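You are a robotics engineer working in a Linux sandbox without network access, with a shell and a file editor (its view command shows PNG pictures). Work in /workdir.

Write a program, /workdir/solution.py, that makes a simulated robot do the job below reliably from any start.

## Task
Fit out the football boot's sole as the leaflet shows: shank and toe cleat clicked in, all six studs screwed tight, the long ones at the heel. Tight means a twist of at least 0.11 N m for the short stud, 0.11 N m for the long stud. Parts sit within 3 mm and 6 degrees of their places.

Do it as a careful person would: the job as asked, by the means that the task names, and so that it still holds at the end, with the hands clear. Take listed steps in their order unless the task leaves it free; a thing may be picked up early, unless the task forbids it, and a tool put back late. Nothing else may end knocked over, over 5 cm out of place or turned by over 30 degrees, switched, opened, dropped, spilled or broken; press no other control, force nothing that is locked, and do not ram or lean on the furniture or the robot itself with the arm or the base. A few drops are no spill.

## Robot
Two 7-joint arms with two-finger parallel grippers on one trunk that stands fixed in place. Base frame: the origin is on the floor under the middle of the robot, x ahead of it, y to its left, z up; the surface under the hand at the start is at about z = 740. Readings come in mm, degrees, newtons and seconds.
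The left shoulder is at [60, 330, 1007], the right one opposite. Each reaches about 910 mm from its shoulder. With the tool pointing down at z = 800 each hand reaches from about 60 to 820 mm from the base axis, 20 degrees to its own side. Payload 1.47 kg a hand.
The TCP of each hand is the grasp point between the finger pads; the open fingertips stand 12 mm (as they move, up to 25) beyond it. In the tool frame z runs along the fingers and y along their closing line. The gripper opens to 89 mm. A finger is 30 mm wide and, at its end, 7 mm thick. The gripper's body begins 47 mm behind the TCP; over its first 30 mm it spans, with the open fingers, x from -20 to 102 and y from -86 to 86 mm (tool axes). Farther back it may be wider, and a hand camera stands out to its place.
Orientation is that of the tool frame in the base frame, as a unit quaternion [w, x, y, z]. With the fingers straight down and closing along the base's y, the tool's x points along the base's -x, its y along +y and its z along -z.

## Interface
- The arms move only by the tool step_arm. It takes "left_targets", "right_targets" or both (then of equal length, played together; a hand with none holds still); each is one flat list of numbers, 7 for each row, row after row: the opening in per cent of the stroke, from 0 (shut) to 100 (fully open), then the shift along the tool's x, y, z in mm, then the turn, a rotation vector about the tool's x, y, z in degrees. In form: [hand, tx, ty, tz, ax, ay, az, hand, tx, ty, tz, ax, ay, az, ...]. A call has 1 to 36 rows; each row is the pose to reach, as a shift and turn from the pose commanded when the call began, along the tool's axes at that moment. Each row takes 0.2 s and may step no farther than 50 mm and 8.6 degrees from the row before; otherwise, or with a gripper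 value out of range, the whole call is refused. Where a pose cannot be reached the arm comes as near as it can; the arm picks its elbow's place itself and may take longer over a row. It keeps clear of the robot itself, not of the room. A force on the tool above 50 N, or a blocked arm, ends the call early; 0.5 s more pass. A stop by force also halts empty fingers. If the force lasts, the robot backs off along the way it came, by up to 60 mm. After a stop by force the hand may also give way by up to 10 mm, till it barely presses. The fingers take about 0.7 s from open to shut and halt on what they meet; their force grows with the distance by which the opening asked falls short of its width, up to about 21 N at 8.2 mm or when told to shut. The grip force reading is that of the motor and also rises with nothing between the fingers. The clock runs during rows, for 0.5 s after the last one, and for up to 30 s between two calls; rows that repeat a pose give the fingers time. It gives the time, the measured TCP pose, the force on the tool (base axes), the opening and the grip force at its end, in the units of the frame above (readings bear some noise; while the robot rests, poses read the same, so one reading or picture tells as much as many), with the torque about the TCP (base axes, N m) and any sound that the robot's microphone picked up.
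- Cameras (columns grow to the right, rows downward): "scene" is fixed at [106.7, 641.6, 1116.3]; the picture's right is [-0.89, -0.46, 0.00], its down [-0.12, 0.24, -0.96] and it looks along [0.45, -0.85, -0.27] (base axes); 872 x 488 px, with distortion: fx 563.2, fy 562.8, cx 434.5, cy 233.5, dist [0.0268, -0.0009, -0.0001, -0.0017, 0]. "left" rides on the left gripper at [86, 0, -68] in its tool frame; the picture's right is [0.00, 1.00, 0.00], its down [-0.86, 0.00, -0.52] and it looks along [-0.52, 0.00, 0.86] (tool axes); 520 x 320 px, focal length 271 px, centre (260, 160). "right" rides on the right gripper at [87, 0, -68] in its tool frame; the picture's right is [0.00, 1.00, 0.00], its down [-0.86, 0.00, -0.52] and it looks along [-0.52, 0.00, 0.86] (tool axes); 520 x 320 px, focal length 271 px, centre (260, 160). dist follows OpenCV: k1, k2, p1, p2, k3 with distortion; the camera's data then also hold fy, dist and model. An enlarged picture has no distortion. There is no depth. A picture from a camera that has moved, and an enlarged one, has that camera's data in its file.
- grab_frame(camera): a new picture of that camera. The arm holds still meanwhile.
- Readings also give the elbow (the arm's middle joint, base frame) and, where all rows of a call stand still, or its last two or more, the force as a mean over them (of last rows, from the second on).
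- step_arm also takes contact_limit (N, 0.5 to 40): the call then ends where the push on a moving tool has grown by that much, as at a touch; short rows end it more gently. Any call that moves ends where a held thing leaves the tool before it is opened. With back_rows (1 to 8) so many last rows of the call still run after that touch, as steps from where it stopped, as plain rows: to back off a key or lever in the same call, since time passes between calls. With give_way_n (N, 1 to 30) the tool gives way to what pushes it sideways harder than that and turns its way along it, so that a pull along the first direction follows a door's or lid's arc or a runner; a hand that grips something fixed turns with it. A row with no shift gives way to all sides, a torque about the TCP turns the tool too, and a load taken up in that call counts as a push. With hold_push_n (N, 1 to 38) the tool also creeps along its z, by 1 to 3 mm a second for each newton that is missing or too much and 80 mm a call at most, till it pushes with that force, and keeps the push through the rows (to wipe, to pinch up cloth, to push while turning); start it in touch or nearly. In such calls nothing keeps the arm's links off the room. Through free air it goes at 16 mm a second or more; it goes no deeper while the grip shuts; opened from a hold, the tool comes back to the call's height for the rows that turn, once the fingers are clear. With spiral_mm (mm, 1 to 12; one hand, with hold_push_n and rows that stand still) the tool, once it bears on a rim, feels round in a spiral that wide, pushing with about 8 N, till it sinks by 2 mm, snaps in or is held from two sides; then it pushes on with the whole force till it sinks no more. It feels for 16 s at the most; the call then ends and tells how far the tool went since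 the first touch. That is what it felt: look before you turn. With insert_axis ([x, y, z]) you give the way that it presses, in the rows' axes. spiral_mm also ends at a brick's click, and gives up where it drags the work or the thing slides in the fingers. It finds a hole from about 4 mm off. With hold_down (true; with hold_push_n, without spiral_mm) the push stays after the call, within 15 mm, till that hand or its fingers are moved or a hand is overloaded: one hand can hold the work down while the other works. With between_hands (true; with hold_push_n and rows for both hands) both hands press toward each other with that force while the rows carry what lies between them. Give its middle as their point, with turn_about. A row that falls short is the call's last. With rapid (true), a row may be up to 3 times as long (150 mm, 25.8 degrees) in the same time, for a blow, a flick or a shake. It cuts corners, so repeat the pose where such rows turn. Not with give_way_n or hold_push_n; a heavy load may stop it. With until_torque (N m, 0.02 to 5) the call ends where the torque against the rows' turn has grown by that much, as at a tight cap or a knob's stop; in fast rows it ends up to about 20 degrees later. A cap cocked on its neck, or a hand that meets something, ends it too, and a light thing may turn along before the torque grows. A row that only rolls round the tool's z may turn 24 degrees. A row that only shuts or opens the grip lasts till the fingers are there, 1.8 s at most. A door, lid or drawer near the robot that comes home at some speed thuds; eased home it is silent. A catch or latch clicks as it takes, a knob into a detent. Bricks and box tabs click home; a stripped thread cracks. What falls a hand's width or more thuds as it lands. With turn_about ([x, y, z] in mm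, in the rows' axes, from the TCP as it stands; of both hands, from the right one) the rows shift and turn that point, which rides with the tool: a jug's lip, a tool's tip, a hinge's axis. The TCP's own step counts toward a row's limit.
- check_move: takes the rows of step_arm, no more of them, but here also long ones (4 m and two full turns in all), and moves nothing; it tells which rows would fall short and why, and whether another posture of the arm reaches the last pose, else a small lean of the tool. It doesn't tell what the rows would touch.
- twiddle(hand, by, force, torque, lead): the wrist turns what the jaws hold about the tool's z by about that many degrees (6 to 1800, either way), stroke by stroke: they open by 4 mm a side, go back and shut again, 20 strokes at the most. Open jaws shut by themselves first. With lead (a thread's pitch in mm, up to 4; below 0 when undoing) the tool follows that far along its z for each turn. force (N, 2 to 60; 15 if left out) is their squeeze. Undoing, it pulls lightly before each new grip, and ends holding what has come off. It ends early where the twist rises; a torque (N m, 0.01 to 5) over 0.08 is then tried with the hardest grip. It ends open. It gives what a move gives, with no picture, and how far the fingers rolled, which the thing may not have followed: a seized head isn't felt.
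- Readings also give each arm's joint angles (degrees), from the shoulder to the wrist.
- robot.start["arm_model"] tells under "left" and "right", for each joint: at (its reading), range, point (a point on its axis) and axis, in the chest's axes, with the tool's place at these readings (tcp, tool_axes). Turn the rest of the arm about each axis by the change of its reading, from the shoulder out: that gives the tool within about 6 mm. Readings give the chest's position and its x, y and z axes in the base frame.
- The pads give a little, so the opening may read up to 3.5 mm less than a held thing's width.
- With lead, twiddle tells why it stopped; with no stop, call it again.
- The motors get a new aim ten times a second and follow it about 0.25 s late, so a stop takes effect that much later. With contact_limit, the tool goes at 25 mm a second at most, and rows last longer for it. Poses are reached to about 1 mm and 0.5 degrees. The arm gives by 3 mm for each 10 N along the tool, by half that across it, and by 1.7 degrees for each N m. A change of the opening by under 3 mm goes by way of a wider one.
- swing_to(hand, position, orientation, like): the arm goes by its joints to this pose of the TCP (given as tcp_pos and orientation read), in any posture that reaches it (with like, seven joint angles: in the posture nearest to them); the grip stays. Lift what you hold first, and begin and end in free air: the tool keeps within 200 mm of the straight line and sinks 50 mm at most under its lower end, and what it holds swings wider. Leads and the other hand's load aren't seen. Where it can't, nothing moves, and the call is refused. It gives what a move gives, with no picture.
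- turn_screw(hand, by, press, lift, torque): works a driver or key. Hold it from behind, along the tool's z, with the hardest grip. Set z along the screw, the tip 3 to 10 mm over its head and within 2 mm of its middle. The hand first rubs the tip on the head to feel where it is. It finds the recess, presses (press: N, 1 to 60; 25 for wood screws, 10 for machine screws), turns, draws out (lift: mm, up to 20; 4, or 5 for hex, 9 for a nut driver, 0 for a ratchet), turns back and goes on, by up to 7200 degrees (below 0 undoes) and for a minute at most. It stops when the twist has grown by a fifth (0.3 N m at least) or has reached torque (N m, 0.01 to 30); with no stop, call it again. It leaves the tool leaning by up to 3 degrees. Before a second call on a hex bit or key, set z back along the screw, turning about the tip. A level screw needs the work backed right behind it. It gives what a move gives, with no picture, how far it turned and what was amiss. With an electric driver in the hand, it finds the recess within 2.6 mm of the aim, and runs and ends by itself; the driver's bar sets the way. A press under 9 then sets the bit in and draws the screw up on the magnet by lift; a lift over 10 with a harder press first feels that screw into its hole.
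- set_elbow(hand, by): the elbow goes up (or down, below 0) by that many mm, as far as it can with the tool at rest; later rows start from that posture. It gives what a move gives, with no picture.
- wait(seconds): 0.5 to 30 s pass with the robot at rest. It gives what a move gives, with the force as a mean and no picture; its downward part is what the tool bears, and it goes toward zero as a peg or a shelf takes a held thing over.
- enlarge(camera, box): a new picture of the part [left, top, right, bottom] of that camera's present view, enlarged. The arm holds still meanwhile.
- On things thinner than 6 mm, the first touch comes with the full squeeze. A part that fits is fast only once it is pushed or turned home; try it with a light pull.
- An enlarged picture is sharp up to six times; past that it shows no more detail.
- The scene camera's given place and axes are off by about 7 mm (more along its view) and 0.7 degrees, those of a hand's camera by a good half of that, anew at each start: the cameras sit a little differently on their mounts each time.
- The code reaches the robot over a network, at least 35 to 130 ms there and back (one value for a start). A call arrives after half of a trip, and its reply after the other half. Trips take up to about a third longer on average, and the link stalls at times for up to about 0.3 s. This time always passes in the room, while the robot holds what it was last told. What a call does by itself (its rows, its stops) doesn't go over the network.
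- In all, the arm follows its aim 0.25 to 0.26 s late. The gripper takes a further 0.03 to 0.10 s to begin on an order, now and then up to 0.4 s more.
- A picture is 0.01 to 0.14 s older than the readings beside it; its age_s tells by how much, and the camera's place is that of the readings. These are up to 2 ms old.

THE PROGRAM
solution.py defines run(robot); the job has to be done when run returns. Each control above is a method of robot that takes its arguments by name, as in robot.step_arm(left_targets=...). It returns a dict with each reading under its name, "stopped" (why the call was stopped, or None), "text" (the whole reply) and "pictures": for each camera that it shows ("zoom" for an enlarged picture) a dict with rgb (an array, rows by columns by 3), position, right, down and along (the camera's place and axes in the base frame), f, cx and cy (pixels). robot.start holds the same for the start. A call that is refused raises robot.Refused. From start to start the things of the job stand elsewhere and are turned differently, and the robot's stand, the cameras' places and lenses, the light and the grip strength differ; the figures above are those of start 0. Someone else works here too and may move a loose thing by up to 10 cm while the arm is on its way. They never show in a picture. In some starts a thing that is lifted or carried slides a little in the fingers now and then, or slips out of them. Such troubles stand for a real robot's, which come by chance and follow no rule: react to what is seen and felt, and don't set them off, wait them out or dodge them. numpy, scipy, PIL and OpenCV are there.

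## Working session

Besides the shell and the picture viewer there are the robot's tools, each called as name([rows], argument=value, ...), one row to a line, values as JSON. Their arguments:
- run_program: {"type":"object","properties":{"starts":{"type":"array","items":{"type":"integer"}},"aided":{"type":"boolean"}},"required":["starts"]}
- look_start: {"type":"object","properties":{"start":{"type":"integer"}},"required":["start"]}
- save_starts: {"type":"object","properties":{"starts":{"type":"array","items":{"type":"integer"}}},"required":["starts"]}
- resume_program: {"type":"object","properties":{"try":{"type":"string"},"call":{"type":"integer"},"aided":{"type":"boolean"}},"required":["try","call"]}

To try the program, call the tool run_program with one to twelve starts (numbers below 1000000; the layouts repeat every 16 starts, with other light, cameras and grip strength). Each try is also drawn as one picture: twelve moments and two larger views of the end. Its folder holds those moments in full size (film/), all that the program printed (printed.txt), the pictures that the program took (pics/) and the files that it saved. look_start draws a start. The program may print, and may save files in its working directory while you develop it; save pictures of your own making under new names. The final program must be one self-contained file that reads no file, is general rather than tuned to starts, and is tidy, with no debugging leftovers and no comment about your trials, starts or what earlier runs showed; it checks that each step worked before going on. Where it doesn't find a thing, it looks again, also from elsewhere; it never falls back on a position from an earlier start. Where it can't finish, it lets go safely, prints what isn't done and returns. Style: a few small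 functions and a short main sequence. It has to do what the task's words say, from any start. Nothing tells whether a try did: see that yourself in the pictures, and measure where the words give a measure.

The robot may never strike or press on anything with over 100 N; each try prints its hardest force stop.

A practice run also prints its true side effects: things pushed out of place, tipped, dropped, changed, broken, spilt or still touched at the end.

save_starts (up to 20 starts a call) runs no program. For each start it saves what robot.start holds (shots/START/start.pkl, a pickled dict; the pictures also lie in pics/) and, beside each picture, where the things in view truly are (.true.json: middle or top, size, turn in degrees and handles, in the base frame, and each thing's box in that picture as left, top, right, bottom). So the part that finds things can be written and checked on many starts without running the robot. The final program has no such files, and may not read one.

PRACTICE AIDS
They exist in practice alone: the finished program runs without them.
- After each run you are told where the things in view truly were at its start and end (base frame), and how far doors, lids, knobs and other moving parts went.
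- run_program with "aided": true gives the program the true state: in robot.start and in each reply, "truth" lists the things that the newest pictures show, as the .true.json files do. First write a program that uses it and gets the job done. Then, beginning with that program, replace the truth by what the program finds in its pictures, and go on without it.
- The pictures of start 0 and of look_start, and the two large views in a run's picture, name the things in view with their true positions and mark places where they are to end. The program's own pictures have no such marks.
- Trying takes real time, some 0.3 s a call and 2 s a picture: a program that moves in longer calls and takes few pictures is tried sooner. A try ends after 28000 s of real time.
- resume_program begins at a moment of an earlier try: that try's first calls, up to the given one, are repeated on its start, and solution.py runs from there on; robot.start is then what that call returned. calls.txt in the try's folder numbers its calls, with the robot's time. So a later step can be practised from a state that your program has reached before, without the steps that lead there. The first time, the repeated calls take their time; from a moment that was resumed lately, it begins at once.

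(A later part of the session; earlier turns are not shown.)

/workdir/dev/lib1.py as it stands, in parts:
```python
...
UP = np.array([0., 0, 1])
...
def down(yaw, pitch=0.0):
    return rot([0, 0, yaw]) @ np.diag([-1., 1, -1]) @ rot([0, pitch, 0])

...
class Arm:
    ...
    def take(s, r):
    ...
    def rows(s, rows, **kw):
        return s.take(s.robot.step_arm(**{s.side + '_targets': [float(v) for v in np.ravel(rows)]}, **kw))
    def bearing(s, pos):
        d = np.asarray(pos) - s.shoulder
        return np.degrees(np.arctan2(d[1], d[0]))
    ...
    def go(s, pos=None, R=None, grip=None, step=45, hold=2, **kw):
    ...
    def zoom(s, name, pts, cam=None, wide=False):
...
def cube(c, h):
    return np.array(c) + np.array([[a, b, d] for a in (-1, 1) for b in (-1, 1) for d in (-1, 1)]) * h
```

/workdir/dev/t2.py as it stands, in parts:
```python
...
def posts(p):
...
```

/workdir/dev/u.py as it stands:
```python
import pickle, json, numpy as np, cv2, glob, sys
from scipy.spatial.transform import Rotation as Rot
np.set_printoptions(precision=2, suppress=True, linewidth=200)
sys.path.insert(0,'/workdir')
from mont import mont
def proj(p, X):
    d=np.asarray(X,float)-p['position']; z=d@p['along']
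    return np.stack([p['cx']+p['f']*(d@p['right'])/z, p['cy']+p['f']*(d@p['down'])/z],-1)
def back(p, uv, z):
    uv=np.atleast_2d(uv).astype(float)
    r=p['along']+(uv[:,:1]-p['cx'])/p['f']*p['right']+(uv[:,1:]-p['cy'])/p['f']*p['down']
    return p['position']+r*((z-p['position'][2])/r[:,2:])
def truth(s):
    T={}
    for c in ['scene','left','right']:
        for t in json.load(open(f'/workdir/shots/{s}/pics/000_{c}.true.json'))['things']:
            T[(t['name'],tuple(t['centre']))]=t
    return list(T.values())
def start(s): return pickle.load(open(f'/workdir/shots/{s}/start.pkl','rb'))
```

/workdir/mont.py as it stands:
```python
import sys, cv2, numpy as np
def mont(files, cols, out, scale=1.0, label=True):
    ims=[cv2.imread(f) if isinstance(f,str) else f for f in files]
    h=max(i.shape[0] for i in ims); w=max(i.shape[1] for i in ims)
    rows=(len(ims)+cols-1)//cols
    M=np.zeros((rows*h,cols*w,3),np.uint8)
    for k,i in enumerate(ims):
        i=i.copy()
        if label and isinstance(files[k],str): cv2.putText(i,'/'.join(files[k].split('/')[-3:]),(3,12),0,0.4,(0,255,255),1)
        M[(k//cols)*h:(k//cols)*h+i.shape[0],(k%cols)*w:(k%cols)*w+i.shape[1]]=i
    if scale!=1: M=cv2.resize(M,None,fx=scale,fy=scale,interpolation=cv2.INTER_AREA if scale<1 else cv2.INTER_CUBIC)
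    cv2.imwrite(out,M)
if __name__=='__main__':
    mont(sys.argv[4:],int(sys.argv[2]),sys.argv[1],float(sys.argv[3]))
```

View /workdir/m1.png

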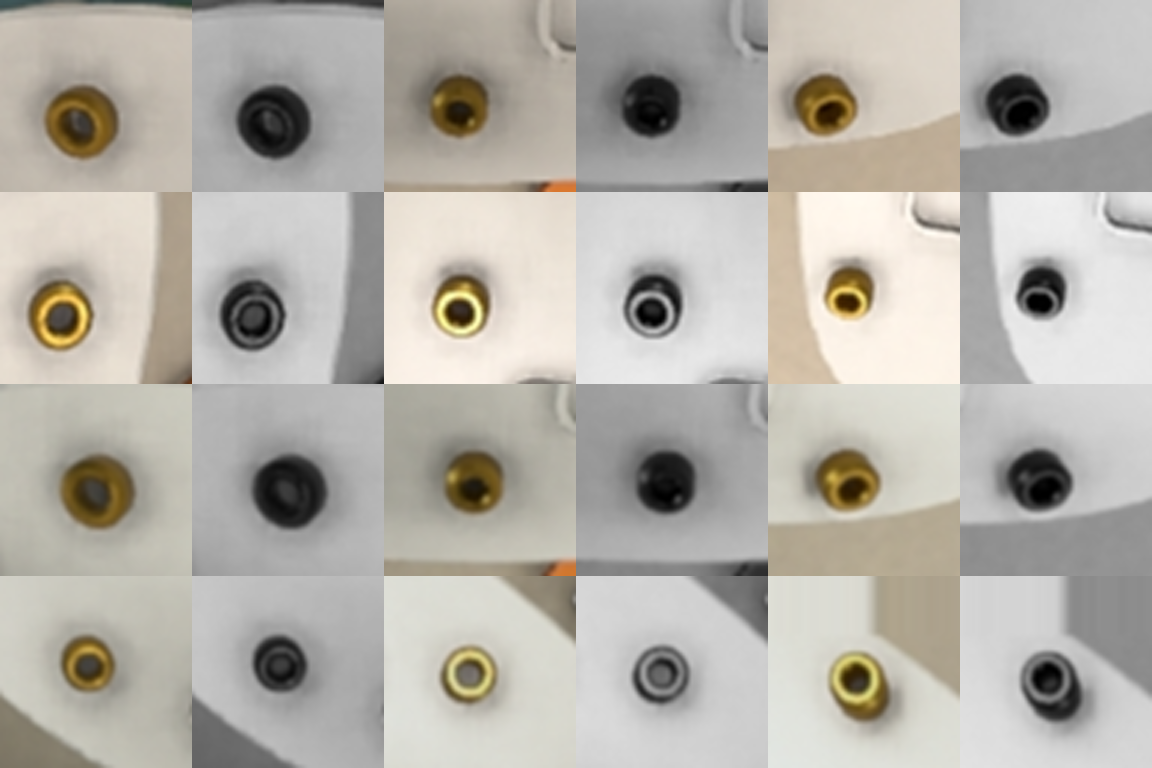

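```bash
cd /workdir/dev; cat > t4.py <<'EOF'
from u import *
from scipy.optimize import least_squares
from scipy.ndimage import map_coordinates
exec(open('t2.py').read().split('for run,B')[0])
a=np.linspace(0,2*np.pi,32,endpoint=False)
def cyl(r,h): return np.vstack([np.c_[r*np.cos(a),r*np.sin(a),a*0+z] for z in (-h/2,h/2)])
def outline(uv,n=48):
    h=uv[cv2.convexHull(uv.astype(np.float32),returnPoints=False)[:,0]]
    h=np.vstack([h,h[:1]]); L=np.r_[0,np.cumsum(np.linalg.norm(np.diff(h,axis=0),axis=1))]
    t=(np.arange(n)+.5)/n*L[-1]; i=np.searchsorted(L,t)-1
    d=(h[i+1]-h[i])/(L[i+1]-L[i])[:,None]
    return h[i]+d*(t-L[i])[:,None], np.c_[d[:,1],-d[:,0]]
def refine(p,X,uv,r=6,h=8):
    im=p['rgb'][...,2].astype(float)
    s=proj(p,X+cyl(r,h))-proj(p,X)
    P,N=outline(s)
    t=np.arange(-2.5,2.51,.25)
    for it in range(3):
        S=(uv+P)[:,None]+N[:,None]*t[:,None]
        g=np.diff(map_coordinates(im,[S[...,1],S[...,0]],order=3,mode='nearest'),axis=1); tm=(t[1:]+t[:-1])/2
        w=np.maximum(g-.6*g.max(1,keepdims=True),0); d=(w*tm).sum(1)/np.maximum(w.sum(1),1e-9)
        A=np.c_[N,np.ones(len(N))]
        so=least_squares(lambda x:A@x-d,np.zeros(3),loss='soft_l1',f_scale=.2)
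        uv=uv+so.x[:2]
    return uv,so.x[2],np.sqrt(np.mean(so.fun**2))
for run,nom in [('004_start0',[[568.3,-143.5],[616.9,-144.2],[569,-96],[617.5,-96.7],[576,-14],[616.7,-14.5]]),('004_start8',[[418.3,5.5],[467.3,5.3],[418.6,53.5],[467.6,53.2],[425,136.4],[465.9,136]])]:
    nom=np.c_[nom,np.full(6,875.5)]
    obs=[];V=[];E=[]
    for si,side in enumerate(['left','right']):
        for k in range(9):
            d=pickle.load(open(f'../runs/{run}/{side}{k}.pkl','rb')); p=d['zoom']
            b,m=posts(p)
            W=back(p,b[:,:2],875.5)
            for j in range(6):
                e=np.linalg.norm(W-nom[j],axis=1)
                if e.min()<14:
                    uv,bias,err=refine(p,nom[j],b[e.argmin(),:2])
                    if err<.45: obs.append((si,len(V),j,*uv)); E.append((bias*((nom[j]-p['position'])@p['along'])/p['f'],err))
            V.append(d)
    print('bias,err',np.mean(E,0),np.std(E,0))
    A0=np.array([[0,1,0],[-.857,0,-.515],[-.515,0,.857]]);A0/=np.linalg.norm(A0,axis=1)[:,None]
    def cam(d,x,mode):
        p=d['zoom']; q=dict(p)
        if mode&1: P=d['pos']+d['R']@[86.3,0,-67.7]
        else: P=p['position']
        if mode&2: A=A0@d['R'].T
        else: A=np.array([p['right'],p['down'],p['along']])
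        q['position']=P+x[:3]@A
        A=Rot.from_rotvec(x[3:6],degrees=True).as_matrix()@A
        q['right'],q['down'],q['along']=A; q['f']=p['f']*(1+x[6]/100)
        return q
    def res(x,mode,uf):
        r=[]; x=x.copy(); x[[6,13]]*=uf
        Q=[cam(v,x[(v['side']=='right')*7:][:7],mode) for v in V]
        for si,v,j,u_,v_ in obs:
            q=Q[v]; X=x[14:32].reshape(6,3)[j]+(x[32:35] if si else 0)
            r+=list((proj(q,X)-[u_,v_])*((X-q['position'])@q['along'])/q['f'])
        return np.r_[r,x[32:35]*1e-3]
    for mode,uf in ((0,0),(3,0),(0,1)):
        s=least_squares(res,np.r_[np.zeros(14),nom.ravel(),0,0,0],loss='soft_l1',f_scale=.2,args=(mode,uf))
        print(mode,uf,len(obs),'rms %.3f %.3f'%(np.sqrt(np.mean(s.fun**2)),np.median(abs(s.fun))),s.x[:7],s.x[7:14],s.x[32:]); 
        if mode==0: print(s.x[14:32].reshape(6,3).T)
    o=np.array(obs)
    print(np.array([s.fun[:-3].reshape(-1,2)[o[:,1]==v].mean(0) for v in np.unique(o[:,1])]).T)
EOF
python3 t4.py
```

```text
bias,err [-0.68  0.3 ] [0.31 0.08]
0 0 71 rms 0.097 0.063 [ 4.16  4.74  3.65  0.48  0.11 -0.35 15.13] [-0.07  2.65 -6.01  0.12 -0.29 -0.2   8.01] [ 0.67 -0.59 -1.67]
[[ 568.09  617.19  568.18  617.27  574.32  615.32]
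 [-143.96 -144.06  -95.82  -95.9   -12.87  -12.89]
 [ 876.71  876.47  876.86  876.66  877.09  876.9 ]]
3 0 71 rms 0.147 0.086 [  3.25   4.05   2.65   0.83  -0.18  -0.21 -29.03] [-0.19  2.71 -6.99  0.2  -0.35  0.06 29.41] [-0.02 -0.   -0.6 ]
0 1 71 rms 0.094 0.060 [ 4.15  4.58  4.34  0.48  0.12 -0.42  0.05] [ 0.01  2.58 -6.45  0.09 -0.26 -0.26  0.68] [ 0.66 -0.58 -1.71]
[[ 568.14  617.03  568.29  617.17  574.5   615.34]
 [-143.71 -143.86  -95.76  -95.9   -13.16  -13.22]
 [ 876.7   876.49  876.88  876.69  877.09  876.89]]
[[ 0.09 -0.19 -0.    0.03 -0.03 -0.03  0.05  0.    0.12  0.01  0.16 -0.01 -0.11 -0.13  0.03  0.01  0.04]
 [-0.07  0.09 -0.05 -0.09  0.05  0.05 -0.02  0.1  -0.03  0.05  0.07  0.11  0.09 -0.09 -0.07  0.01 -0.21]]
bias,err [-0.9   0.31] [0.11 0.09]
0 0 82 rms 0.124 0.081 [  3.81  -1.49 -11.05   0.17  -0.47   0.44 -77.37] [  1.99   2.16  -7.06  -0.38  -0.1    0.43 -18.75] [ 0.73  0.15 -1.03]
[[418.46 467.71 418.14 467.42 423.66 464.82]
 [  4.9    5.19  53.2   53.46 136.67 136.89]
 [876.43 876.42 876.38 876.41 876.36 876.42]]
3 0 82 rms 0.111 0.080 [  3.74  -0.67 -10.44   0.03  -0.47   0.11  43.82] [  1.47   1.92  -6.92  -0.22  -0.16   0.05 -15.53] [-0.09  0.    0.35]
0 1 82 rms 0.122 0.079 [  3.79  -1.59 -10.5    0.16  -0.48   0.45   0.26] [ 1.91  2.15 -7.32 -0.42 -0.13  0.45  0.68] [ 0.73  0.13 -1.02]
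[[418.61 467.61 418.28 467.3  423.75 464.69]
 [  5.18   5.47  53.23  53.51 136.27 136.48]
 [876.43 876.41 876.41 876.45 876.36 876.45]]
[[-0.08  0.21  0.06 -0.12 -0.03 -0.06 -0.01  0.12 -0.02 -0.05 -0.04  0.14  0.15 -0.28 -0.14  0.1   0.03]
 [-0.07 -0.11  0.08  0.01 -0.11 -0.03  0.18  0.27  0.11 -0.01  0.1  -0.16 -0.08  0.09  0.04  0.02 -0.05]]
```

```bash
cd /workdir/dev; cat > t5.py <<'EOF'
from u import *
A0=np.array([[0,1,0],[-.857,0,-.515],[-.515,0,.857]]);A0/=np.linalg.norm(A0,axis=1)[:,None]
for run in ['004_start0','004_start8']:
  for side in ['left','right']:
    D=[pickle.load(open(f'../runs/{run}/{side}{k}.pkl','rb')) for k in range(9)]
    for name,Y in (('pos',[d['zoom']['position']-d['pos'] for d in D]),('rot',[Rot.from_matrix(np.array([d['zoom'][k] for k in ('right','down','along')]).T@A0@d['R'].T).as_rotvec(degrees=True) for d in D])):
        A=np.vstack([np.c_[d['R'],np.eye(3)] for d in D]); y=np.ravel(Y)
        x=np.linalg.lstsq(A,y,rcond=None)[0]; x1=np.linalg.lstsq(A[:,:3],y,rcond=None)[0]
        print(run,side,name,'tool',x[:3],'base',x[3:],'rms %.3f'%np.std(A@x-y),'| tool only',x1,'%.3f'%np.std(A[:,:3]@x1-y))
EOF
python3 t5.py
```

```text
004_start0 left pos tool [ 86.5    0.01 -68.14] base [0.05 0.53 0.19] rms 0.176 | tool only [ 86.49  -0.06 -68.38] 0.292
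004_start0 left rot tool [ 0.01 -0.13 -0.13] base [ 0.08  0.09 -0.14] rms 0.035 | tool only [ 0.02 -0.15  0.01] 0.062
004_start0 right pos tool [ 86.57  -0.15 -67.97] base [ 0.7  -0.02 -0.85] rms 0.155 | tool only [ 86.61  -0.1  -67.04] 0.331
004_start0 right rot tool [-0.01 -0.13  0.03] base [0.05 0.1  0.05] rms 0.039 | tool only [ 0.   -0.13 -0.  ] 0.053
004_start8 left pos tool [ 86.44   0.03 -67.76] base [-0.45  0.35  0.4 ] rms 0.150 | tool only [ 86.37  -0.   -68.24] 0.320
004_start8 left rot tool [-0.01 -0.13  0.02] base [-0.03 -0.06  0.06] rms 0.028 | tool only [-0.02 -0.12 -0.03] 0.040
004_start8 right pos tool [ 86.52  -0.07 -67.6 ] base [ 0.39  0.48 -0.43] rms 0.146 | tool only [ 86.6   -0.05 -67.08] 0.217
004_start8 right rot tool [-0.01 -0.13  0.17] base [-0.07 -0.06  0.18] rms 0.044 | tool only [-0.02 -0.13 -0.03] 0.052
```

```bash
cd /workdir/dev; cat > t6.py <<'EOF'
src=open('t4.py').read().split("    for mode,uf in")[0]
src+='''
    s=least_squares(lambda x:res(np.r_[x,0,0,0],3,0),np.r_[np.zeros(14),nom.ravel()],loss='soft_l1',f_scale=.2)
    X=s.x[14:32].reshape(6,3); print(np.sqrt(np.mean(s.fun**2)),s.x[:6],s.x[7:13]); print(X.T)
    Q=[cam(v,s.x[(v['side']=='right')*7:][:7]*[1,1,1,1,1,1,0],3) for v in V]
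    pickle.dump((Q,X),open(run+'_cal.pkl','wb'))
    c=X[:4].mean(0); out=[]
    for dz in (-4,-1):
        gx,gy=np.meshgrid(np.arange(-55,55,.2),np.arange(-90,170,.2),indexing='ij')
        acc=[]
        for q in Q:
            uv=proj(q,np.stack([gx,gy,gx*0+dz],-1)+c).astype(np.float32)
            im=cv2.remap(q['rgb'][...,1].astype(np.float32),uv[...,0],uv[...,1],cv2.INTER_CUBIC,borderValue=np.nan)
            acc.append(im/np.nanmedian(im[200:350,300:900]))
        M=np.clip((np.nanmean(acc,0)-.6)*500,0,255).astype(np.uint8); M=cv2.cvtColor(M,cv2.COLOR_GRAY2BGR)
        for y in range(-90,170,10): cv2.line(M,((y+90)*5,0),((y+90)*5,550),(0,0,255),1) if y%50==0 else cv2.line(M,((y+90)*5,270),((y+90)*5,280),(0,0,255),1)
        cv2.line(M,(0,275),(1300,275),(0,0,255),1)
        out.append(M)
    mont(out,1,'../m1.png')
'''
exec(src)
EOF
python3 t6.py 2>&1 | grep -v -i warn
```

```text
bias,err [-0.68  0.3 ] [0.31 0.08]
0.15488969182294435 [ 3.24  3.94  2.82  0.82 -0.19 -0.17] [-0.22  2.85 -7.28  0.2  -0.37  0.1 ]
[[ 568.63  617.9   568.5   617.76  574.19  615.37]
 [-145.16 -144.96  -96.8   -96.61  -13.28  -13.15]
 [ 875.86  875.78  875.83  875.85  875.91  875.99]]
bias,err [-0.9   0.31] [0.11 0.09]
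0.11469069874000176 [  3.65  -0.58 -10.59   0.03  -0.5    0.18] [ 1.47  1.84 -6.77 -0.22 -0.17  0.12]
[[418.46 467.55 418.35 467.51 424.26 465.34]
 [  4.96   5.03  53.09  53.21 136.28 136.22]
 [876.13 875.99 876.14 876.13 876.16 876.29]]
```

View /workdir/m1.png

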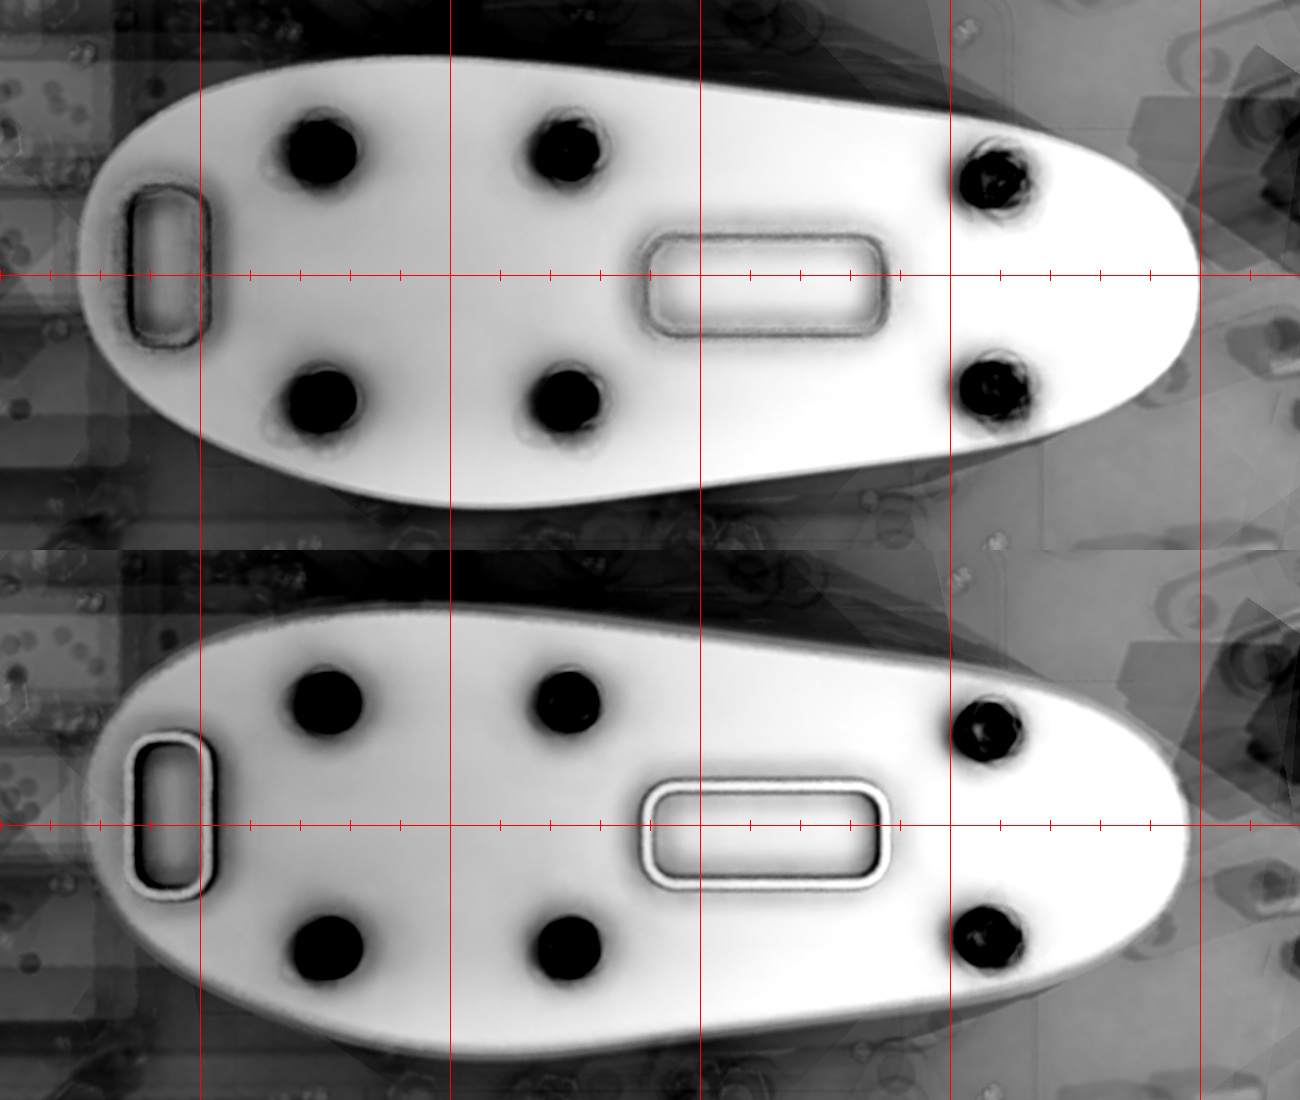

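```bash
cd /workdir/dev; cat > t7.py <<'EOF'
from u import *
from scipy.ndimage import map_coordinates
for run in ['004_start0','004_start8']:
    Q,X=pickle.load(open(run+'_cal.pkl','rb')); c=X[:4].mean(0)
    print(run,(X-c).T)
    def prof(P):
        acc=[]
        for q in Q:
            uv=proj(q,P+c)
            v=map_coordinates(q['rgb'][...,1].astype(float),[uv[...,1],uv[...,0]],order=3,cval=np.nan).mean(0); acc.append(v/np.median(v))
        return np.nanmean(acc,0)
    t=np.arange(-3,3.01,.05); w=np.linspace(-3,3,13)
    for name,(cx,cy,hx,hy) in dict(shank=(1.9,63.1,9.5,23.5),toe=(-1.8,-55.8,15.5,7.5)).items():
        o=[]
        for ax,h in ((0,hx),(1,hy)):
            e=[]
            for sg in (-1,1):
                P=np.zeros((13,len(t),3)); P[...,0]=cx; P[...,1]=cy; P[...,2]=-1
                P[...,ax]+=sg*h+t; P[...,1-ax]+=w[:,None]
                g=np.gradient(prof(P)); e.append(sg*h+(t[20:60][g[20:60].argmax()]+t[60:100][g[60:100].argmin()])/2)
            o+=[(cx,cy)[ax]+np.mean(e),e[1]-e[0]]
        print(name,np.array(o))
EOF
python3 t7.py 2>&1 | grep -v -i warn
```

```text
004_start0 [[-24.57  24.71 -24.7   24.56 -19.    22.17]
 [-24.28 -24.08  24.08  24.27 107.6  107.73]
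 [  0.03  -0.05   0.     0.02   0.08   0.16]]
shank [ 1.81 19.62 63.39 47.92]
toe [ -1.79  31.48 -56.64  15.32]
004_start8 [[-24.51  24.58 -24.62  24.54 -18.71  22.38]
 [-24.12 -24.04  24.02  24.14 107.21 107.15]
 [  0.03  -0.11   0.04   0.03   0.07   0.19]]
shank [ 1.89 19.57 63.15 47.65]
toe [ -1.94  31.42 -56.41  15.62]
```

```bash
cd /workdir; cat > dev/e3.py <<'EOF'
LOG=open('log.txt','w')
def log(a,tag):
    extra=[l for l in a.r['text'].split('\n') if not l.startswith(('left_','right_','clock','chest','left joints','right joints'))]
    print(f"{tag} t={a.r['clock']} p={a.pos} F={a.force} T={a.torque} gap={a.gap} gf={a.r[a.side+'_grip_force']} stop={a.r['stopped']} {extra}",file=LOG,flush=True)
def tip(gap): return 55*np.sqrt(1-((gap/2-9)/55)**2)-29.9
def fine(a,pos,R,**k):
    a.go(pos,R,**k); a.go(pos,R,hold=1)
def yaw_for(a,pos,yaw):
    return min((yaw,yaw+180),key=lambda y:abs((y-a.bearing(pos))%360-180))
def pick(a,c,yaw,w,h):
    R=down(yaw_for(a,c,yaw)); g=(w+14)/.89
    a.go([*a.pos[:2],960]); a.go([*c[:2],960],R,grip=g)
    z=740+h+tip(w)
    fine(a,[*c[:2],z+25],R); a.go([*c[:2],z],R,step=12); log(a,'down')
    a.go(grip=0,hold=0); a.rows([[0,0,0,0,0,0,0]]*3); log(a,'shut')
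    z=a.pos[2]
    a.go([*c[:2],960],R); log(a,'lift')
    return z-740
def run(robot):
    L = Arm(robot, 'left'); Rr = Arm(robot, 'right')
    B=np.array([443.,29.1,872])
    L.go([350, 300, 1050], down(60)); Rr.go([350, -330, 1050], down(-60))
    for name,c,yaw,w,h,at,ty in [('shank',[552,396],6,16,5,[1.85,63,0],90),('cleat',[536,308],97,12,5,[-1.85,-56.3,0],0),('rail',[343,40],-129,21,1.5,[-24.5,0,0],90),('bridge',[431,303],-70,21,1.5,[1.8,107,0],0)]:
        a=L
        H=pick(a,np.array(c),yaw,w,h)
        P=B+at; R=down(yaw_for(a,P,ty))
        a.go([*P[:2],960],R); fine(a,P+UP*(H+13),R); log(a,name+' above')
        a.zoom(name+'_0',cube(P+UP*12,[25,25,12]))
        a.go(P+UP*(H-3),R,step=4,contact_limit=4,hold=0); log(a,'touch H=%.1f'%(a.pos[2]-H))
        if name in('shank','cleat'):
            for k in range(8):
                a.rows([[0,0,0,1,0,0,0]]*3); log(a,'push H=%.1f'%(a.pos[2]-H))
                if a.force[2]>22: break
            a.zoom(name+'_1',cube(P+UP*12,[25,25,12]))
            a.rows([[0,0,0,-(k+1),0,0,0]]*3); log(a,'relax')
            for k in range(3):
                a.rows([[0,0,0,-1,0,0,0]]*3); log(a,'pull H=%.1f'%(a.pos[2]-H))
        a.grip=(w+8)/.89; a.rows([[a.grip,0,0,0,0,0,0]]*2); log(a,'open')
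        a.go(a.pos+UP*30); r=a.zoom(name+'_2',cube(P+UP*12,[25,25,12]))
    L.go([*L.pos[:2],1000]); L.go([350, 300, 1050], down(60))
    a=Rr
    H=pick(a,np.array([361,-115]),-141,17,6.5)
    P=B+[-24.5,-24,8]; R=down(a.bearing(P)+180)
    a.go([*P[:2],960],R); fine(a,P+UP*(H+5),R); log(a,'stud above'); a.zoom('stud_0',cube(P+UP*10,[15,15,12]))
    a.go(P+UP*(H-8),R,step=3,contact_limit=3,hold=0); log(a,'touch H=%.1f'%(a.pos[2]-H)); a.zoom('stud_1',cube(P+UP*10,[15,15,12])); a.zoom('stud_1s',cube(P+UP*10,[30,30,20]),'scene')
    for k in range(5):
        r=a.take(robot.twiddle(hand='right',by=360,lead=1.0,torque=0.15)); log(a,'twiddle H=%.1f'%(a.pos[2]-H)); print(r.keys(),file=LOG) if k==0 else 0
        print([ (t['centre'],t['yaw'],t['tilt']) for t in a.zoom(f'stud_t{k}',cube(P+UP*10,[15,15,12]))['truth'] if 'stud' in t['name'] and t['centre'][2]>800],file=LOG)
    a.go(a.pos+UP*80)
EOF
cat dev/lib1.py dev/e3.py > solution.py
```

```text
(no output)
```

run_program(starts=[8], aided=true)

```text
start 8: the program crashed; ended at 5 s after 2 calls; force stops 0; side effects: none; picture: runs/005_start8/film.png
truly, at the start (base frame, mm): forefoot rail middle [557.0, 97.0, 744.0], turned 155.0 degrees; forefoot rail middle [343.0, 40.0, 744.0], turned -129.0 degrees; heel bridge middle [431.0, 303.0, 744.0], turned -70.0 degrees; arch shank middle [552.0, 396.0, 746.0], turned 6.0 degrees; toe cleat middle [536.0, 308.0, 747.0], turned 7.0 degrees; short stud middle [361.0, -115.0, 750.0], turned -141.0 degrees; short stud middle [253.0, -187.0, 750.0], turned 50.0 degrees; short stud middle [537.0, 43.0, 750.0], turned -12.0 degrees; short stud middle [582.0, -111.0, 750.0], turned -74.0 degrees; long stud middle [255.0, -118.0, 752.0], turned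 -48.0 degrees; long stud middle [597.0, -221.0, 752.0], turned -162.0 degrees; leaflet middle [730.0, 21.0, 873.0], turned -90.0 degrees
truly, at the end (base frame, mm): forefoot rail middle [557.0, 97.0, 744.0], turned 155.0 degrees; forefoot rail middle [343.0, 40.0, 744.0], turned -129.0 degrees; heel bridge middle [431.0, 303.0, 744.0], turned -70.0 degrees; arch shank middle [552.0, 396.0, 746.0], turned 6.0 degrees; toe cleat middle [536.0, 308.0, 747.0], turned 7.0 degrees; short stud middle [361.0, -115.0, 750.0], turned -141.0 degrees; short stud middle [253.0, -187.0, 750.0], turned 50.0 degrees; short stud middle [537.0, 43.0, 750.0], turned -12.0 degrees; short stud middle [582.0, -111.0, 750.0], turned -74.0 degrees; long stud middle [255.0, -118.0, 752.0], turned -48.0 degrees; long stud middle [597.0, -221.0, 752.0], turned -162.0 degrees
Traceback (most recent call last):
  File "solution.py", line 115, in run
    H=pick(a,np.array(c),yaw,w,h)
  File "solution.py", line 101, in pick
    R=down(yaw_for(a,c,yaw)); g=(w+14)/.89
           ~~~~~~~^^^^^^^^^
  File "solution.py", line 99, in yaw_for
    return min((yaw,yaw+180),key=lambda y:abs((y-a.bearing(pos))%360-180))
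  File "solution.py", line 99, in <lambda>
    return min((yaw,yaw+180),key=lambda y:abs((y-a.bearing(pos))%360-180))
                                                 ~~~~~~~~~^^^^^
  File "solution.py", line 40, in bearing
    d = np.asarray(pos) - s.shoulder
        ~~~~~~~~~~~~~~~~^~~~~~~~~~~~
ValueError: operands could not be broadcast together with shapes (2,) (3,)
```

```bash
cd /workdir; cd $(ls -d runs/* | tail -1); cut -c1-420 log.txt;  python3 ../../mont.py ../../m1.png 4 0.8 shank_?.png cleat_?.png rail_?.png bridge_?.png stud_[01].png stud_t?.png
```

```text
[ WARN:0@0.027] global loadsave.cpp:275 findDecoder imread_('shank_?.png'): can't open/read file: check file path/integrity
[ WARN:0@0.027] global loadsave.cpp:275 findDecoder imread_('cleat_?.png'): can't open/read file: check file path/integrity
[ WARN:0@0.027] global loadsave.cpp:275 findDecoder imread_('rail_?.png'): can't open/read file: check file path/integrity
[ WARN:0@0.027] global loadsave.cpp:275 findDecoder imread_('bridge_?.png'): can't open/read file: check file path/integrity
[ WARN:0@0.027] global loadsave.cpp:275 findDecoder imread_('stud_[01].png'): can't open/read file: check file path/integrity
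[ WARN:0@0.027] global loadsave.cpp:275 findDecoder imread_('stud_t?.png'): can't open/read file: check file path/integrity
Traceback (most recent call last):
  File "/workdir/runs/005_start8/../../mont.py", line 14, in <module>
    mont(sys.argv[4:],int(sys.argv[2]),sys.argv[1],float(sys.argv[3]))
    ~~~~^^^^^^^^^^^^^^^^^^^^^^^^^^^^^^^^^^^^^^^^^^^^^^^^^^^^^^^^^^^^^^
  File "/workdir/runs/005_start8/../../mont.py", line 4, in mont
    h=max(i.shape[0] for i in ims); w=max(i.shape[1] for i in ims)
  File "/workdir/runs/005_start8/../../mont.py", line 4, in <genexpr>
    h=max(i.shape[0] for i in ims); w=max(i.shape[1] for i in ims)
          ^^^^^^^
AttributeError: 'NoneType' object has no attribute 'shape'
```

View /workdir/m1.png

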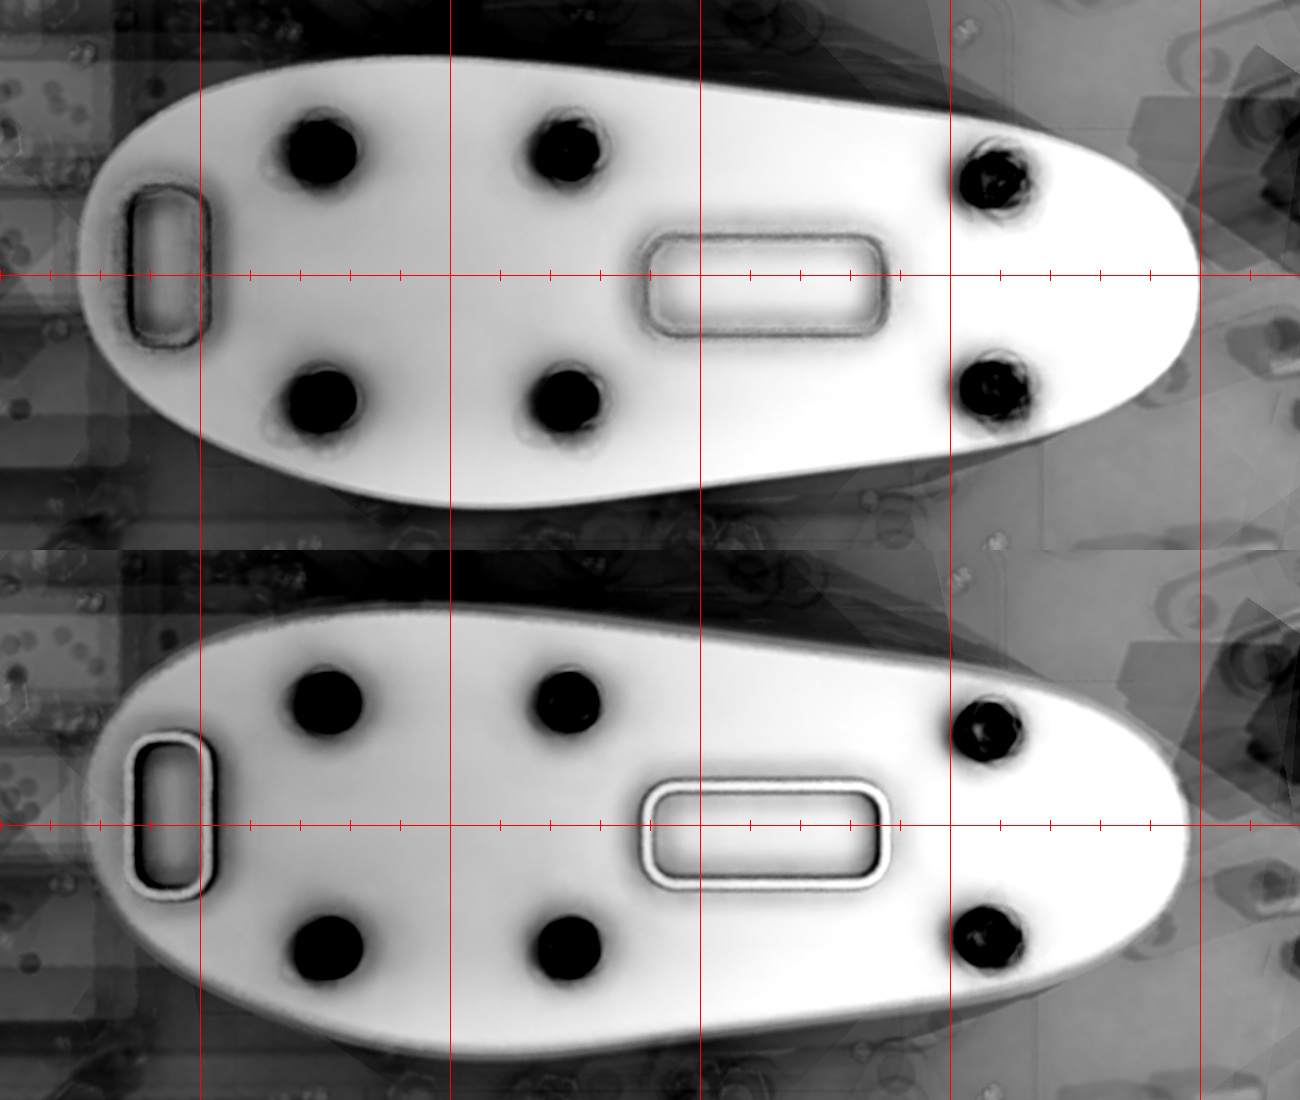

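```bash
cd /workdir; sed -i 's/d = np.asarray(pos) - s.shoulder/d = np.asarray(pos)[:2] - s.shoulder[:2]/' dev/lib1.py; cat dev/lib1.py dev/e3.py > solution.py
```

```text
(no output)
```

run_program(starts=[8], aided=true)

```text
start 8: the program ran to its end; ended at 155 s after 120 calls; force stops 2, the hardest at 50 N; side effects: none; picture: runs/006_start8/film.png
truly, at the start (base frame, mm): forefoot rail middle [557.0, 97.0, 744.0], turned 155.0 degrees; forefoot rail middle [343.0, 40.0, 744.0], turned -129.0 degrees; heel bridge middle [431.0, 303.0, 744.0], turned -70.0 degrees; arch shank middle [552.0, 396.0, 746.0], turned 6.0 degrees; toe cleat middle [536.0, 308.0, 747.0], turned 7.0 degrees; short stud middle [361.0, -115.0, 750.0], turned -141.0 degrees; short stud middle [253.0, -187.0, 750.0], turned 50.0 degrees; short stud middle [537.0, 43.0, 750.0], turned -12.0 degrees; short stud middle [582.0, -111.0, 750.0], turned -74.0 degrees; long stud middle [255.0, -118.0, 752.0], turned -48.0 degrees; long stud middle [597.0, -221.0, 752.0], turned -162.0 degrees; leaflet middle [730.0, 21.0, 873.0], turned -90.0 degrees
truly, at the end (base frame, mm): forefoot rail middle [557.0, 97.0, 744.0], turned 155.0 degrees; forefoot rail middle [419.0, 29.0, 877.0], turned -89.0 degrees; heel bridge middle [445.0, 136.0, 877.0], turned 0.0 degrees; arch shank middle [445.0, 92.0, 880.0], turned -89.0 degrees; toe cleat middle [441.0, -27.0, 881.0], turned 90.0 degrees; short stud middle [361.0, -115.0, 750.0], turned -141.0 degrees; short stud middle [253.0, -187.0, 750.0], turned 50.0 degrees; short stud middle [537.0, 43.0, 750.0], turned -12.0 degrees; short stud middle [582.0, -111.0, 750.0], turned -74.0 degrees; long stud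 middle [255.0, -118.0, 752.0], turned -48.0 degrees; long stud middle [597.0, -221.0, 752.0], turned -162.0 degrees; leaflet middle [730.0, 21.0, 873.0], turned -90.0 degrees
```

```bash
cd /workdir; cd $(ls -d runs/* | tail -1); cut -c1-380 log.txt;  python3 ../../mont.py ../../m1.png 4 0.75 shank_?.png cleat_?.png rail_?.png bridge_?.png stud_[01].png stud_t[0-3].png 2>&1 | tail -1
```

```text
down t=15.1 p=[552.  395.3 769.3] F=[-0.7 -0.1  0.2] T=[0.01 0.   0.01] gap=29.6 gf=0.0 stop=None []
shut t=17.4 p=[551.9 395.3 769.3] F=[-0.2  0.9 -0.1] T=[ 0.02 -0.01 -0.03] gap=16.2 gf=28.1 stop=None []
lift t=19.3 p=[552.1 395.9 959.7] F=[ 0.3 -0.4 -0.5] T=[-0.01 -0.01  0.  ] gap=16.2 gf=27.7 stop=None []
shank above t=25.0 p=[444.2  91.7 914.1] F=[ 1.3 -0.1 -1.2] T=[0.   0.01 0.01] gap=16.2 gf=27.8 stop=None []
touch H=872.8 t=26.6 p=[444.9  92.5 902.1] F=[ 0.2 -0.8  1.1] T=[0.08 0.11 0.02] gap=16.2 gf=28.4 stop=stopped in row 4 (left hand): the force on the tool changed by as much as was asked; the commanded pose now lies on the row's line, as far along as the tool got ['heard: snap', "stopped in row 4 (left hand): the force on the tool changed by as much as was asked; the commanded 
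push H=872.8 t=27.7 p=[444.9  92.5 902.1] F=[ 0.4 -0.2  0.2] T=[0.1  0.08 0.01] gap=16.2 gf=28.0 stop=None []
push H=872.8 t=28.9 p=[444.9  92.5 902.1] F=[-0.4  0.3  2.9] T=[ 0.07  0.11 -0.04] gap=16.2 gf=27.9 stop=None []
push H=872.8 t=30.0 p=[444.9  92.5 902.1] F=[-1.6  1.4  5.1] T=[0.09 0.13 0.01] gap=16.2 gf=27.8 stop=None []
push H=872.8 t=31.2 p=[444.9  92.5 902.1] F=[-2.3  1.7  6.5] T=[ 0.13  0.1  -0.01] gap=16.2 gf=28.4 stop=None []
push H=872.8 t=32.3 p=[444.9  92.5 902.1] F=[-2.1  2.1  8.4] T=[0.14 0.14 0.01] gap=16.2 gf=28.0 stop=None []
push H=872.8 t=33.5 p=[444.9  92.5 902.1] F=[-4.5  2.2 10. ] T=[ 0.17  0.18 -0.01] gap=16.2 gf=27.8 stop=None []
push H=872.8 t=34.6 p=[444.9  92.5 902.1] F=[-5.1  3.6 12.4] T=[0.2  0.19 0.02] gap=16.2 gf=27.7 stop=None []
push H=872.8 t=35.8 p=[444.9  92.5 902.1] F=[-5.8  3.6 15.7] T=[ 0.19  0.2  -0.02] gap=16.2 gf=27.5 stop=None []
relax t=37.0 p=[444.9  92.5 902.1] F=[ 1.6 -3.  -1.2] T=[0.08 0.03 0.01] gap=16.2 gf=28.3 stop=None []
pull H=872.8 t=38.1 p=[444.9  92.5 902.1] F=[ 1.1 -1.5 -2.4] T=[0.07 0.03 0.  ] gap=16.2 gf=27.7 stop=None []
pull H=872.8 t=39.2 p=[444.9  92.5 902.1] F=[ 0.2 -0.8 -4.8] T=[0.02 0.   0.  ] gap=16.2 gf=28.0 stop=None []
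pull H=876.6 t=40.4 p=[444.3  92.8 905.9] F=[-0.4 -0.2 -0.4] T=[ 0.01 -0.01  0.  ] gap=16.2 gf=27.8 stop=None ['heard: pop']
open t=41.5 p=[444.4  92.7 905.9] F=[ 0.3 -0.1  0.4] T=[0.02 0.   0.01] gap=24.0 gf=0.1 stop=None []
down t=50.1 p=[535.7 308.2 770.2] F=[ 0.7 -0.7  0.6] T=[ 0.    0.01 -0.01] gap=26.1 gf=0.0 stop=None []
shut t=52.2 p=[535.7 308.2 770.2] F=[0.6 0.6 0.3] T=[-0.03 -0.01 -0.01] gap=12.0 gf=28.0 stop=None []
lift t=54.2 p=[536.6 307.1 960.1] F=[ 0.7 -0.2  0.2] T=[-0.02  0.03 -0.04] gap=12.0 gf=27.8 stop=None []
cleat above t=59.4 p=[441.4 -27.6 914.5] F=[-0.1  0.5 -0.5] T=[ 0.01 -0.01  0.05] gap=12.0 gf=28.1 stop=None []
touch H=873.0 t=61.1 p=[441.1 -26.7 903.2] F=[-1.2  0.5 -0.7] T=[ 0.03 -0.07 -0.02] gap=12.0 gf=27.7 stop=stopped in row 4 (left hand): the force on the tool changed by as much as was asked; the commanded pose now lies on the row's line, as far along as the tool got ['heard: snap', "stopped in row 4 (left hand): the force on the tool changed by as much as was asked; the command
push H=873.0 t=62.2 p=[441.1 -26.7 903.2] F=[-0.5 -0.1 -0.3] T=[ 0.01 -0.05 -0.06] gap=12.0 gf=27.8 stop=None []
push H=873.0 t=63.4 p=[441.1 -26.7 903.2] F=[-0.3  0.5  3. ] T=[ 0.03 -0.05 -0.03] gap=12.0 gf=27.9 stop=None []
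push H=873.0 t=64.5 p=[441.1 -26.7 903.2] F=[-1.3  0.9  3.7] T=[-0.01 -0.04 -0.04] gap=12.0 gf=27.8 stop=None []
push H=873.0 t=65.7 p=[441.1 -26.7 903.2] F=[-1.6  1.3  5.8] T=[ 0.07  0.02 -0.03] gap=12.0 gf=27.9 stop=None []
push H=873.0 t=66.8 p=[441.1 -26.7 903.2] F=[-2.4  3.   7.6] T=[ 0.06  0.03 -0.04] gap=12.0 gf=27.7 stop=None []
push H=873.0 t=68.0 p=[441.1 -26.7 903.2] F=[-3.9  3.5 11.6] T=[0.09 0.08 0.  ] gap=12.0 gf=28.1 stop=None []
push H=873.0 t=69.1 p=[441.1 -26.7 903.2] F=[-5.   3.7 13.2] T=[0.14 0.1  0.01] gap=12.0 gf=28.2 stop=None []
push H=873.0 t=70.3 p=[441.1 -26.6 903.2] F=[-3.   3.4 14.4] T=[ 0.13  0.05 -0.05] gap=12.0 gf=28.0 stop=None []
relax t=71.5 p=[441.  -26.6 903.2] F=[ 2.9 -2.1  0.5] T=[-0.02 -0.08  0.02] gap=12.0 gf=28.0 stop=None []
pull H=873.0 t=72.6 p=[441.  -26.6 903.2] F=[ 2.8 -2.5 -2.3] T=[-0.08 -0.04 -0.01] gap=12.0 gf=27.7 stop=None []
pull H=875.4 t=73.9 p=[440.8 -26.5 905.6] F=[-0.6  0.1  0.2] T=[ 0.    0.01 -0.01] gap=12.0 gf=28.0 stop=None ['heard: pop']
pull H=876.6 t=75.1 p=[440.5 -26.8 906.8] F=[0.4 0.1 1.1] T=[0.   0.   0.02] gap=12.0 gf=27.6 stop=None []
open t=76.2 p=[440.5 -26.8 906.8] F=[ 0.3  0.1 -0.9] T=[0.01 0.02 0.01] gap=20.1 gf=0.1 stop=None []
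down t=87.2 p=[343.2  40.9 766.3] F=[ 0.6  0.  -0.1] T=[ 0.01 -0.04  0.01] gap=34.8 gf=0.0 stop=None []
shut t=89.5 p=[343.2  40.9 766.3] F=[-0.4  0.6  0. ] T=[ 0.02  0.01 -0.01] gap=21.5 gf=28.7 stop=None []
lift t=91.5 p=[343.1  40.7 960.5] F=[-0.1 -0.2  0.7] T=[ 0.    0.   -0.01] gap=21.5 gf=27.5 stop=None []
rail above t=95.7 p=[419.   29.  911.1] F=[-0.1  0.6 -1.1] T=[-0.01  0.01  0.03] gap=21.5 gf=27.7 stop=None []
touch H=880.1 t=97.0 p=[419.4  28.6 906.4] F=[-0.9 -0.1 -0.4] T=[ 0.03 -0.02 -0.01] gap=21.5 gf=27.8 stop=stopped in row 3 (left hand): the force on the tool changed by as much as was asked; the commanded pose now lies on the row's line, as far along as the tool got ["stopped in row 3 (left hand): the force on the tool changed by as much as was asked; the commanded pose now lie
open t=98.1 p=[418.8  28.9 906.3] F=[-0.1 -0.3  0.3] T=[0.01 0.01 0.  ] gap=28.7 gf=0.1 stop=None []
down t=107.1 p=[432.  303.  767.1] F=[-0.2 -0.6  0.1] T=[ 0.01  0.   -0.01] gap=35.0 gf=0.0 stop=None []
shut t=109.2 p=[432.  303.  767.1] F=[-0.9  0.   0.3] T=[ 0.02 -0.01  0.02] gap=20.9 gf=27.7 stop=None []
lift t=111.2 p=[430.5 302.1 959.3] F=[-0.5  0.7  0.5] T=[ 0.   -0.01 -0.01] gap=20.9 gf=27.8 stop=None []
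bridge above t=116.2 p=[445.5 135.7 913. ] F=[-0.6  0.3 -0.2] T=[ 0.01  0.   -0.01] gap=20.9 gf=27.8 stop=None []
touch H=875.2 t=117.9 p=[445.7 135.9 902.3] F=[ 1.1 -0.2  1. ] T=[-0.02  0.   -0.01] gap=20.9 gf=28.2 stop=stopped in row 5 (left hand): the force on the tool changed by as much as was asked; the commanded pose now lies on the row's line, as far along as the tool got ["stopped in row 5 (left hand): the force on the tool changed by as much as was asked; the commanded pose now li
open t=119.1 p=[444.9 136.7 902.4] F=[0.5 0.6 1. ] T=[-0.01 -0.02  0.  ] gap=28.6 gf=0.0 stop=None []
down t=134.1 p=[ 362.9 -116.2  786.1] F=[ 0.6 -0.1 -0.2] T=[ 0.02  0.   -0.03] gap=31.0 gf=0.0 stop=stopped in row 4 (right hand): the force on the tool passed its limit at 50 N (the readings are from after the stop); the commanded pose is now the measured one ['stops so far: 2, the hardest at 50 N', 'stopped in row 4 (right hand): the force on the tool passed its limit at 50 N
shut t=136.4 p=[ 363.  -116.5  786. ] F=[-0.3 -0.1  1.3] T=[ 0.04 -0.02  0.01] gap=0.0 gf=22.2 stop=None ['stops so far: 2, the hardest at 50 N']
lift t=138.1 p=[ 362.2 -115.   959.6] F=[-0.7  0.7 -0.9] T=[ 0.   -0.01  0.  ] gap=0.0 gf=22.6 stop=None ['stops so far: 2, the hardest at 50 N']
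stud above t=141.8 p=[418.6   5.3 931.8] F=[-0.3  0.1 -1. ] T=[ 0.    0.   -0.03] gap=0.0 gf=22.9 stop=None ['stops so far: 2, the hardest at 50 N']
touch H=871.1 t=143.4 p=[418.2   5.2 917.1] F=[-0.3  0.4  0.4] T=[ 0.   -0.01  0.03] gap=0.0 gf=22.7 stop=None ['stops so far: 2, the hardest at 50 N']
twiddle H=871.0 t=145.6 p=[418.1   5.2 917. ] F=[ 0.2 -0.2 -0.6] T=[0.   0.01 0.  ] gap=0.0 gf=23.1 stop=the jaws are shut, and hold nothing ['stops so far: 2, the hardest at 50 N', 'fingers rolled: 0.0', 'strokes: 0', 'stopped: the jaws are shut, and hold nothing']
dict_keys(['stopped', 'text', 'clock', 'left_tcp_pos', 'left_orientation', 'left_force', 'left_mean force', 'left_wrist_torque', 'left_finger_gap', 'left_grip_force', 'left_joint angles', 'left_elbow', 'right_tcp_pos', 'right_orientation', 'right_force', 'right_mean force', 'right_wrist_torque', 'right_finger_gap', 'right_grip_force', 'right_joint angles', 'right_elbow', 'chest
[]
twiddle H=871.0 t=147.7 p=[418.1   5.2 917. ] F=[-0.6  0.  -0.1] T=[-0.01  0.02  0.01] gap=0.0 gf=23.0 stop=the jaws are shut, and hold nothing ['stops so far: 2, the hardest at 50 N', 'fingers rolled: 0.0', 'strokes: 0', 'stopped: the jaws are shut, and hold nothing']
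[]
twiddle H=871.0 t=149.8 p=[418.1   5.2 917. ] F=[-0.2 -0.2  0.4] T=[0.01 0.02 0.  ] gap=0.0 gf=23.1 stop=the jaws are shut, and hold nothing ['stops so far: 2, the hardest at 50 N', 'fingers rolled: 0.0', 'strokes: 0', 'stopped: the jaws are shut, and hold nothing']
[]
twiddle H=871.0 t=151.9 p=[418.1   5.2 917. ] F=[ 0.2 -0.7 -0.7] T=[ 0.03  0.01 -0.02] gap=0.0 gf=22.5 stop=the jaws are shut, and hold nothing ['stops so far: 2, the hardest at 50 N', 'fingers rolled: 0.0', 'strokes: 0', 'stopped: the jaws are shut, and hold nothing']
[]
twiddle H=871.0 t=154.0 p=[418.1   5.2 917. ] F=[ 0.   0.4 -0.1] T=[ 0.    0.   -0.01] gap=0.0 gf=22.9 stop=the jaws are shut, and hold nothing ['stops so far: 2, the hardest at 50 N', 'fingers rolled: 0.0', 'strokes: 0', 'stopped: the jaws are shut, and hold nothing']
[]
```

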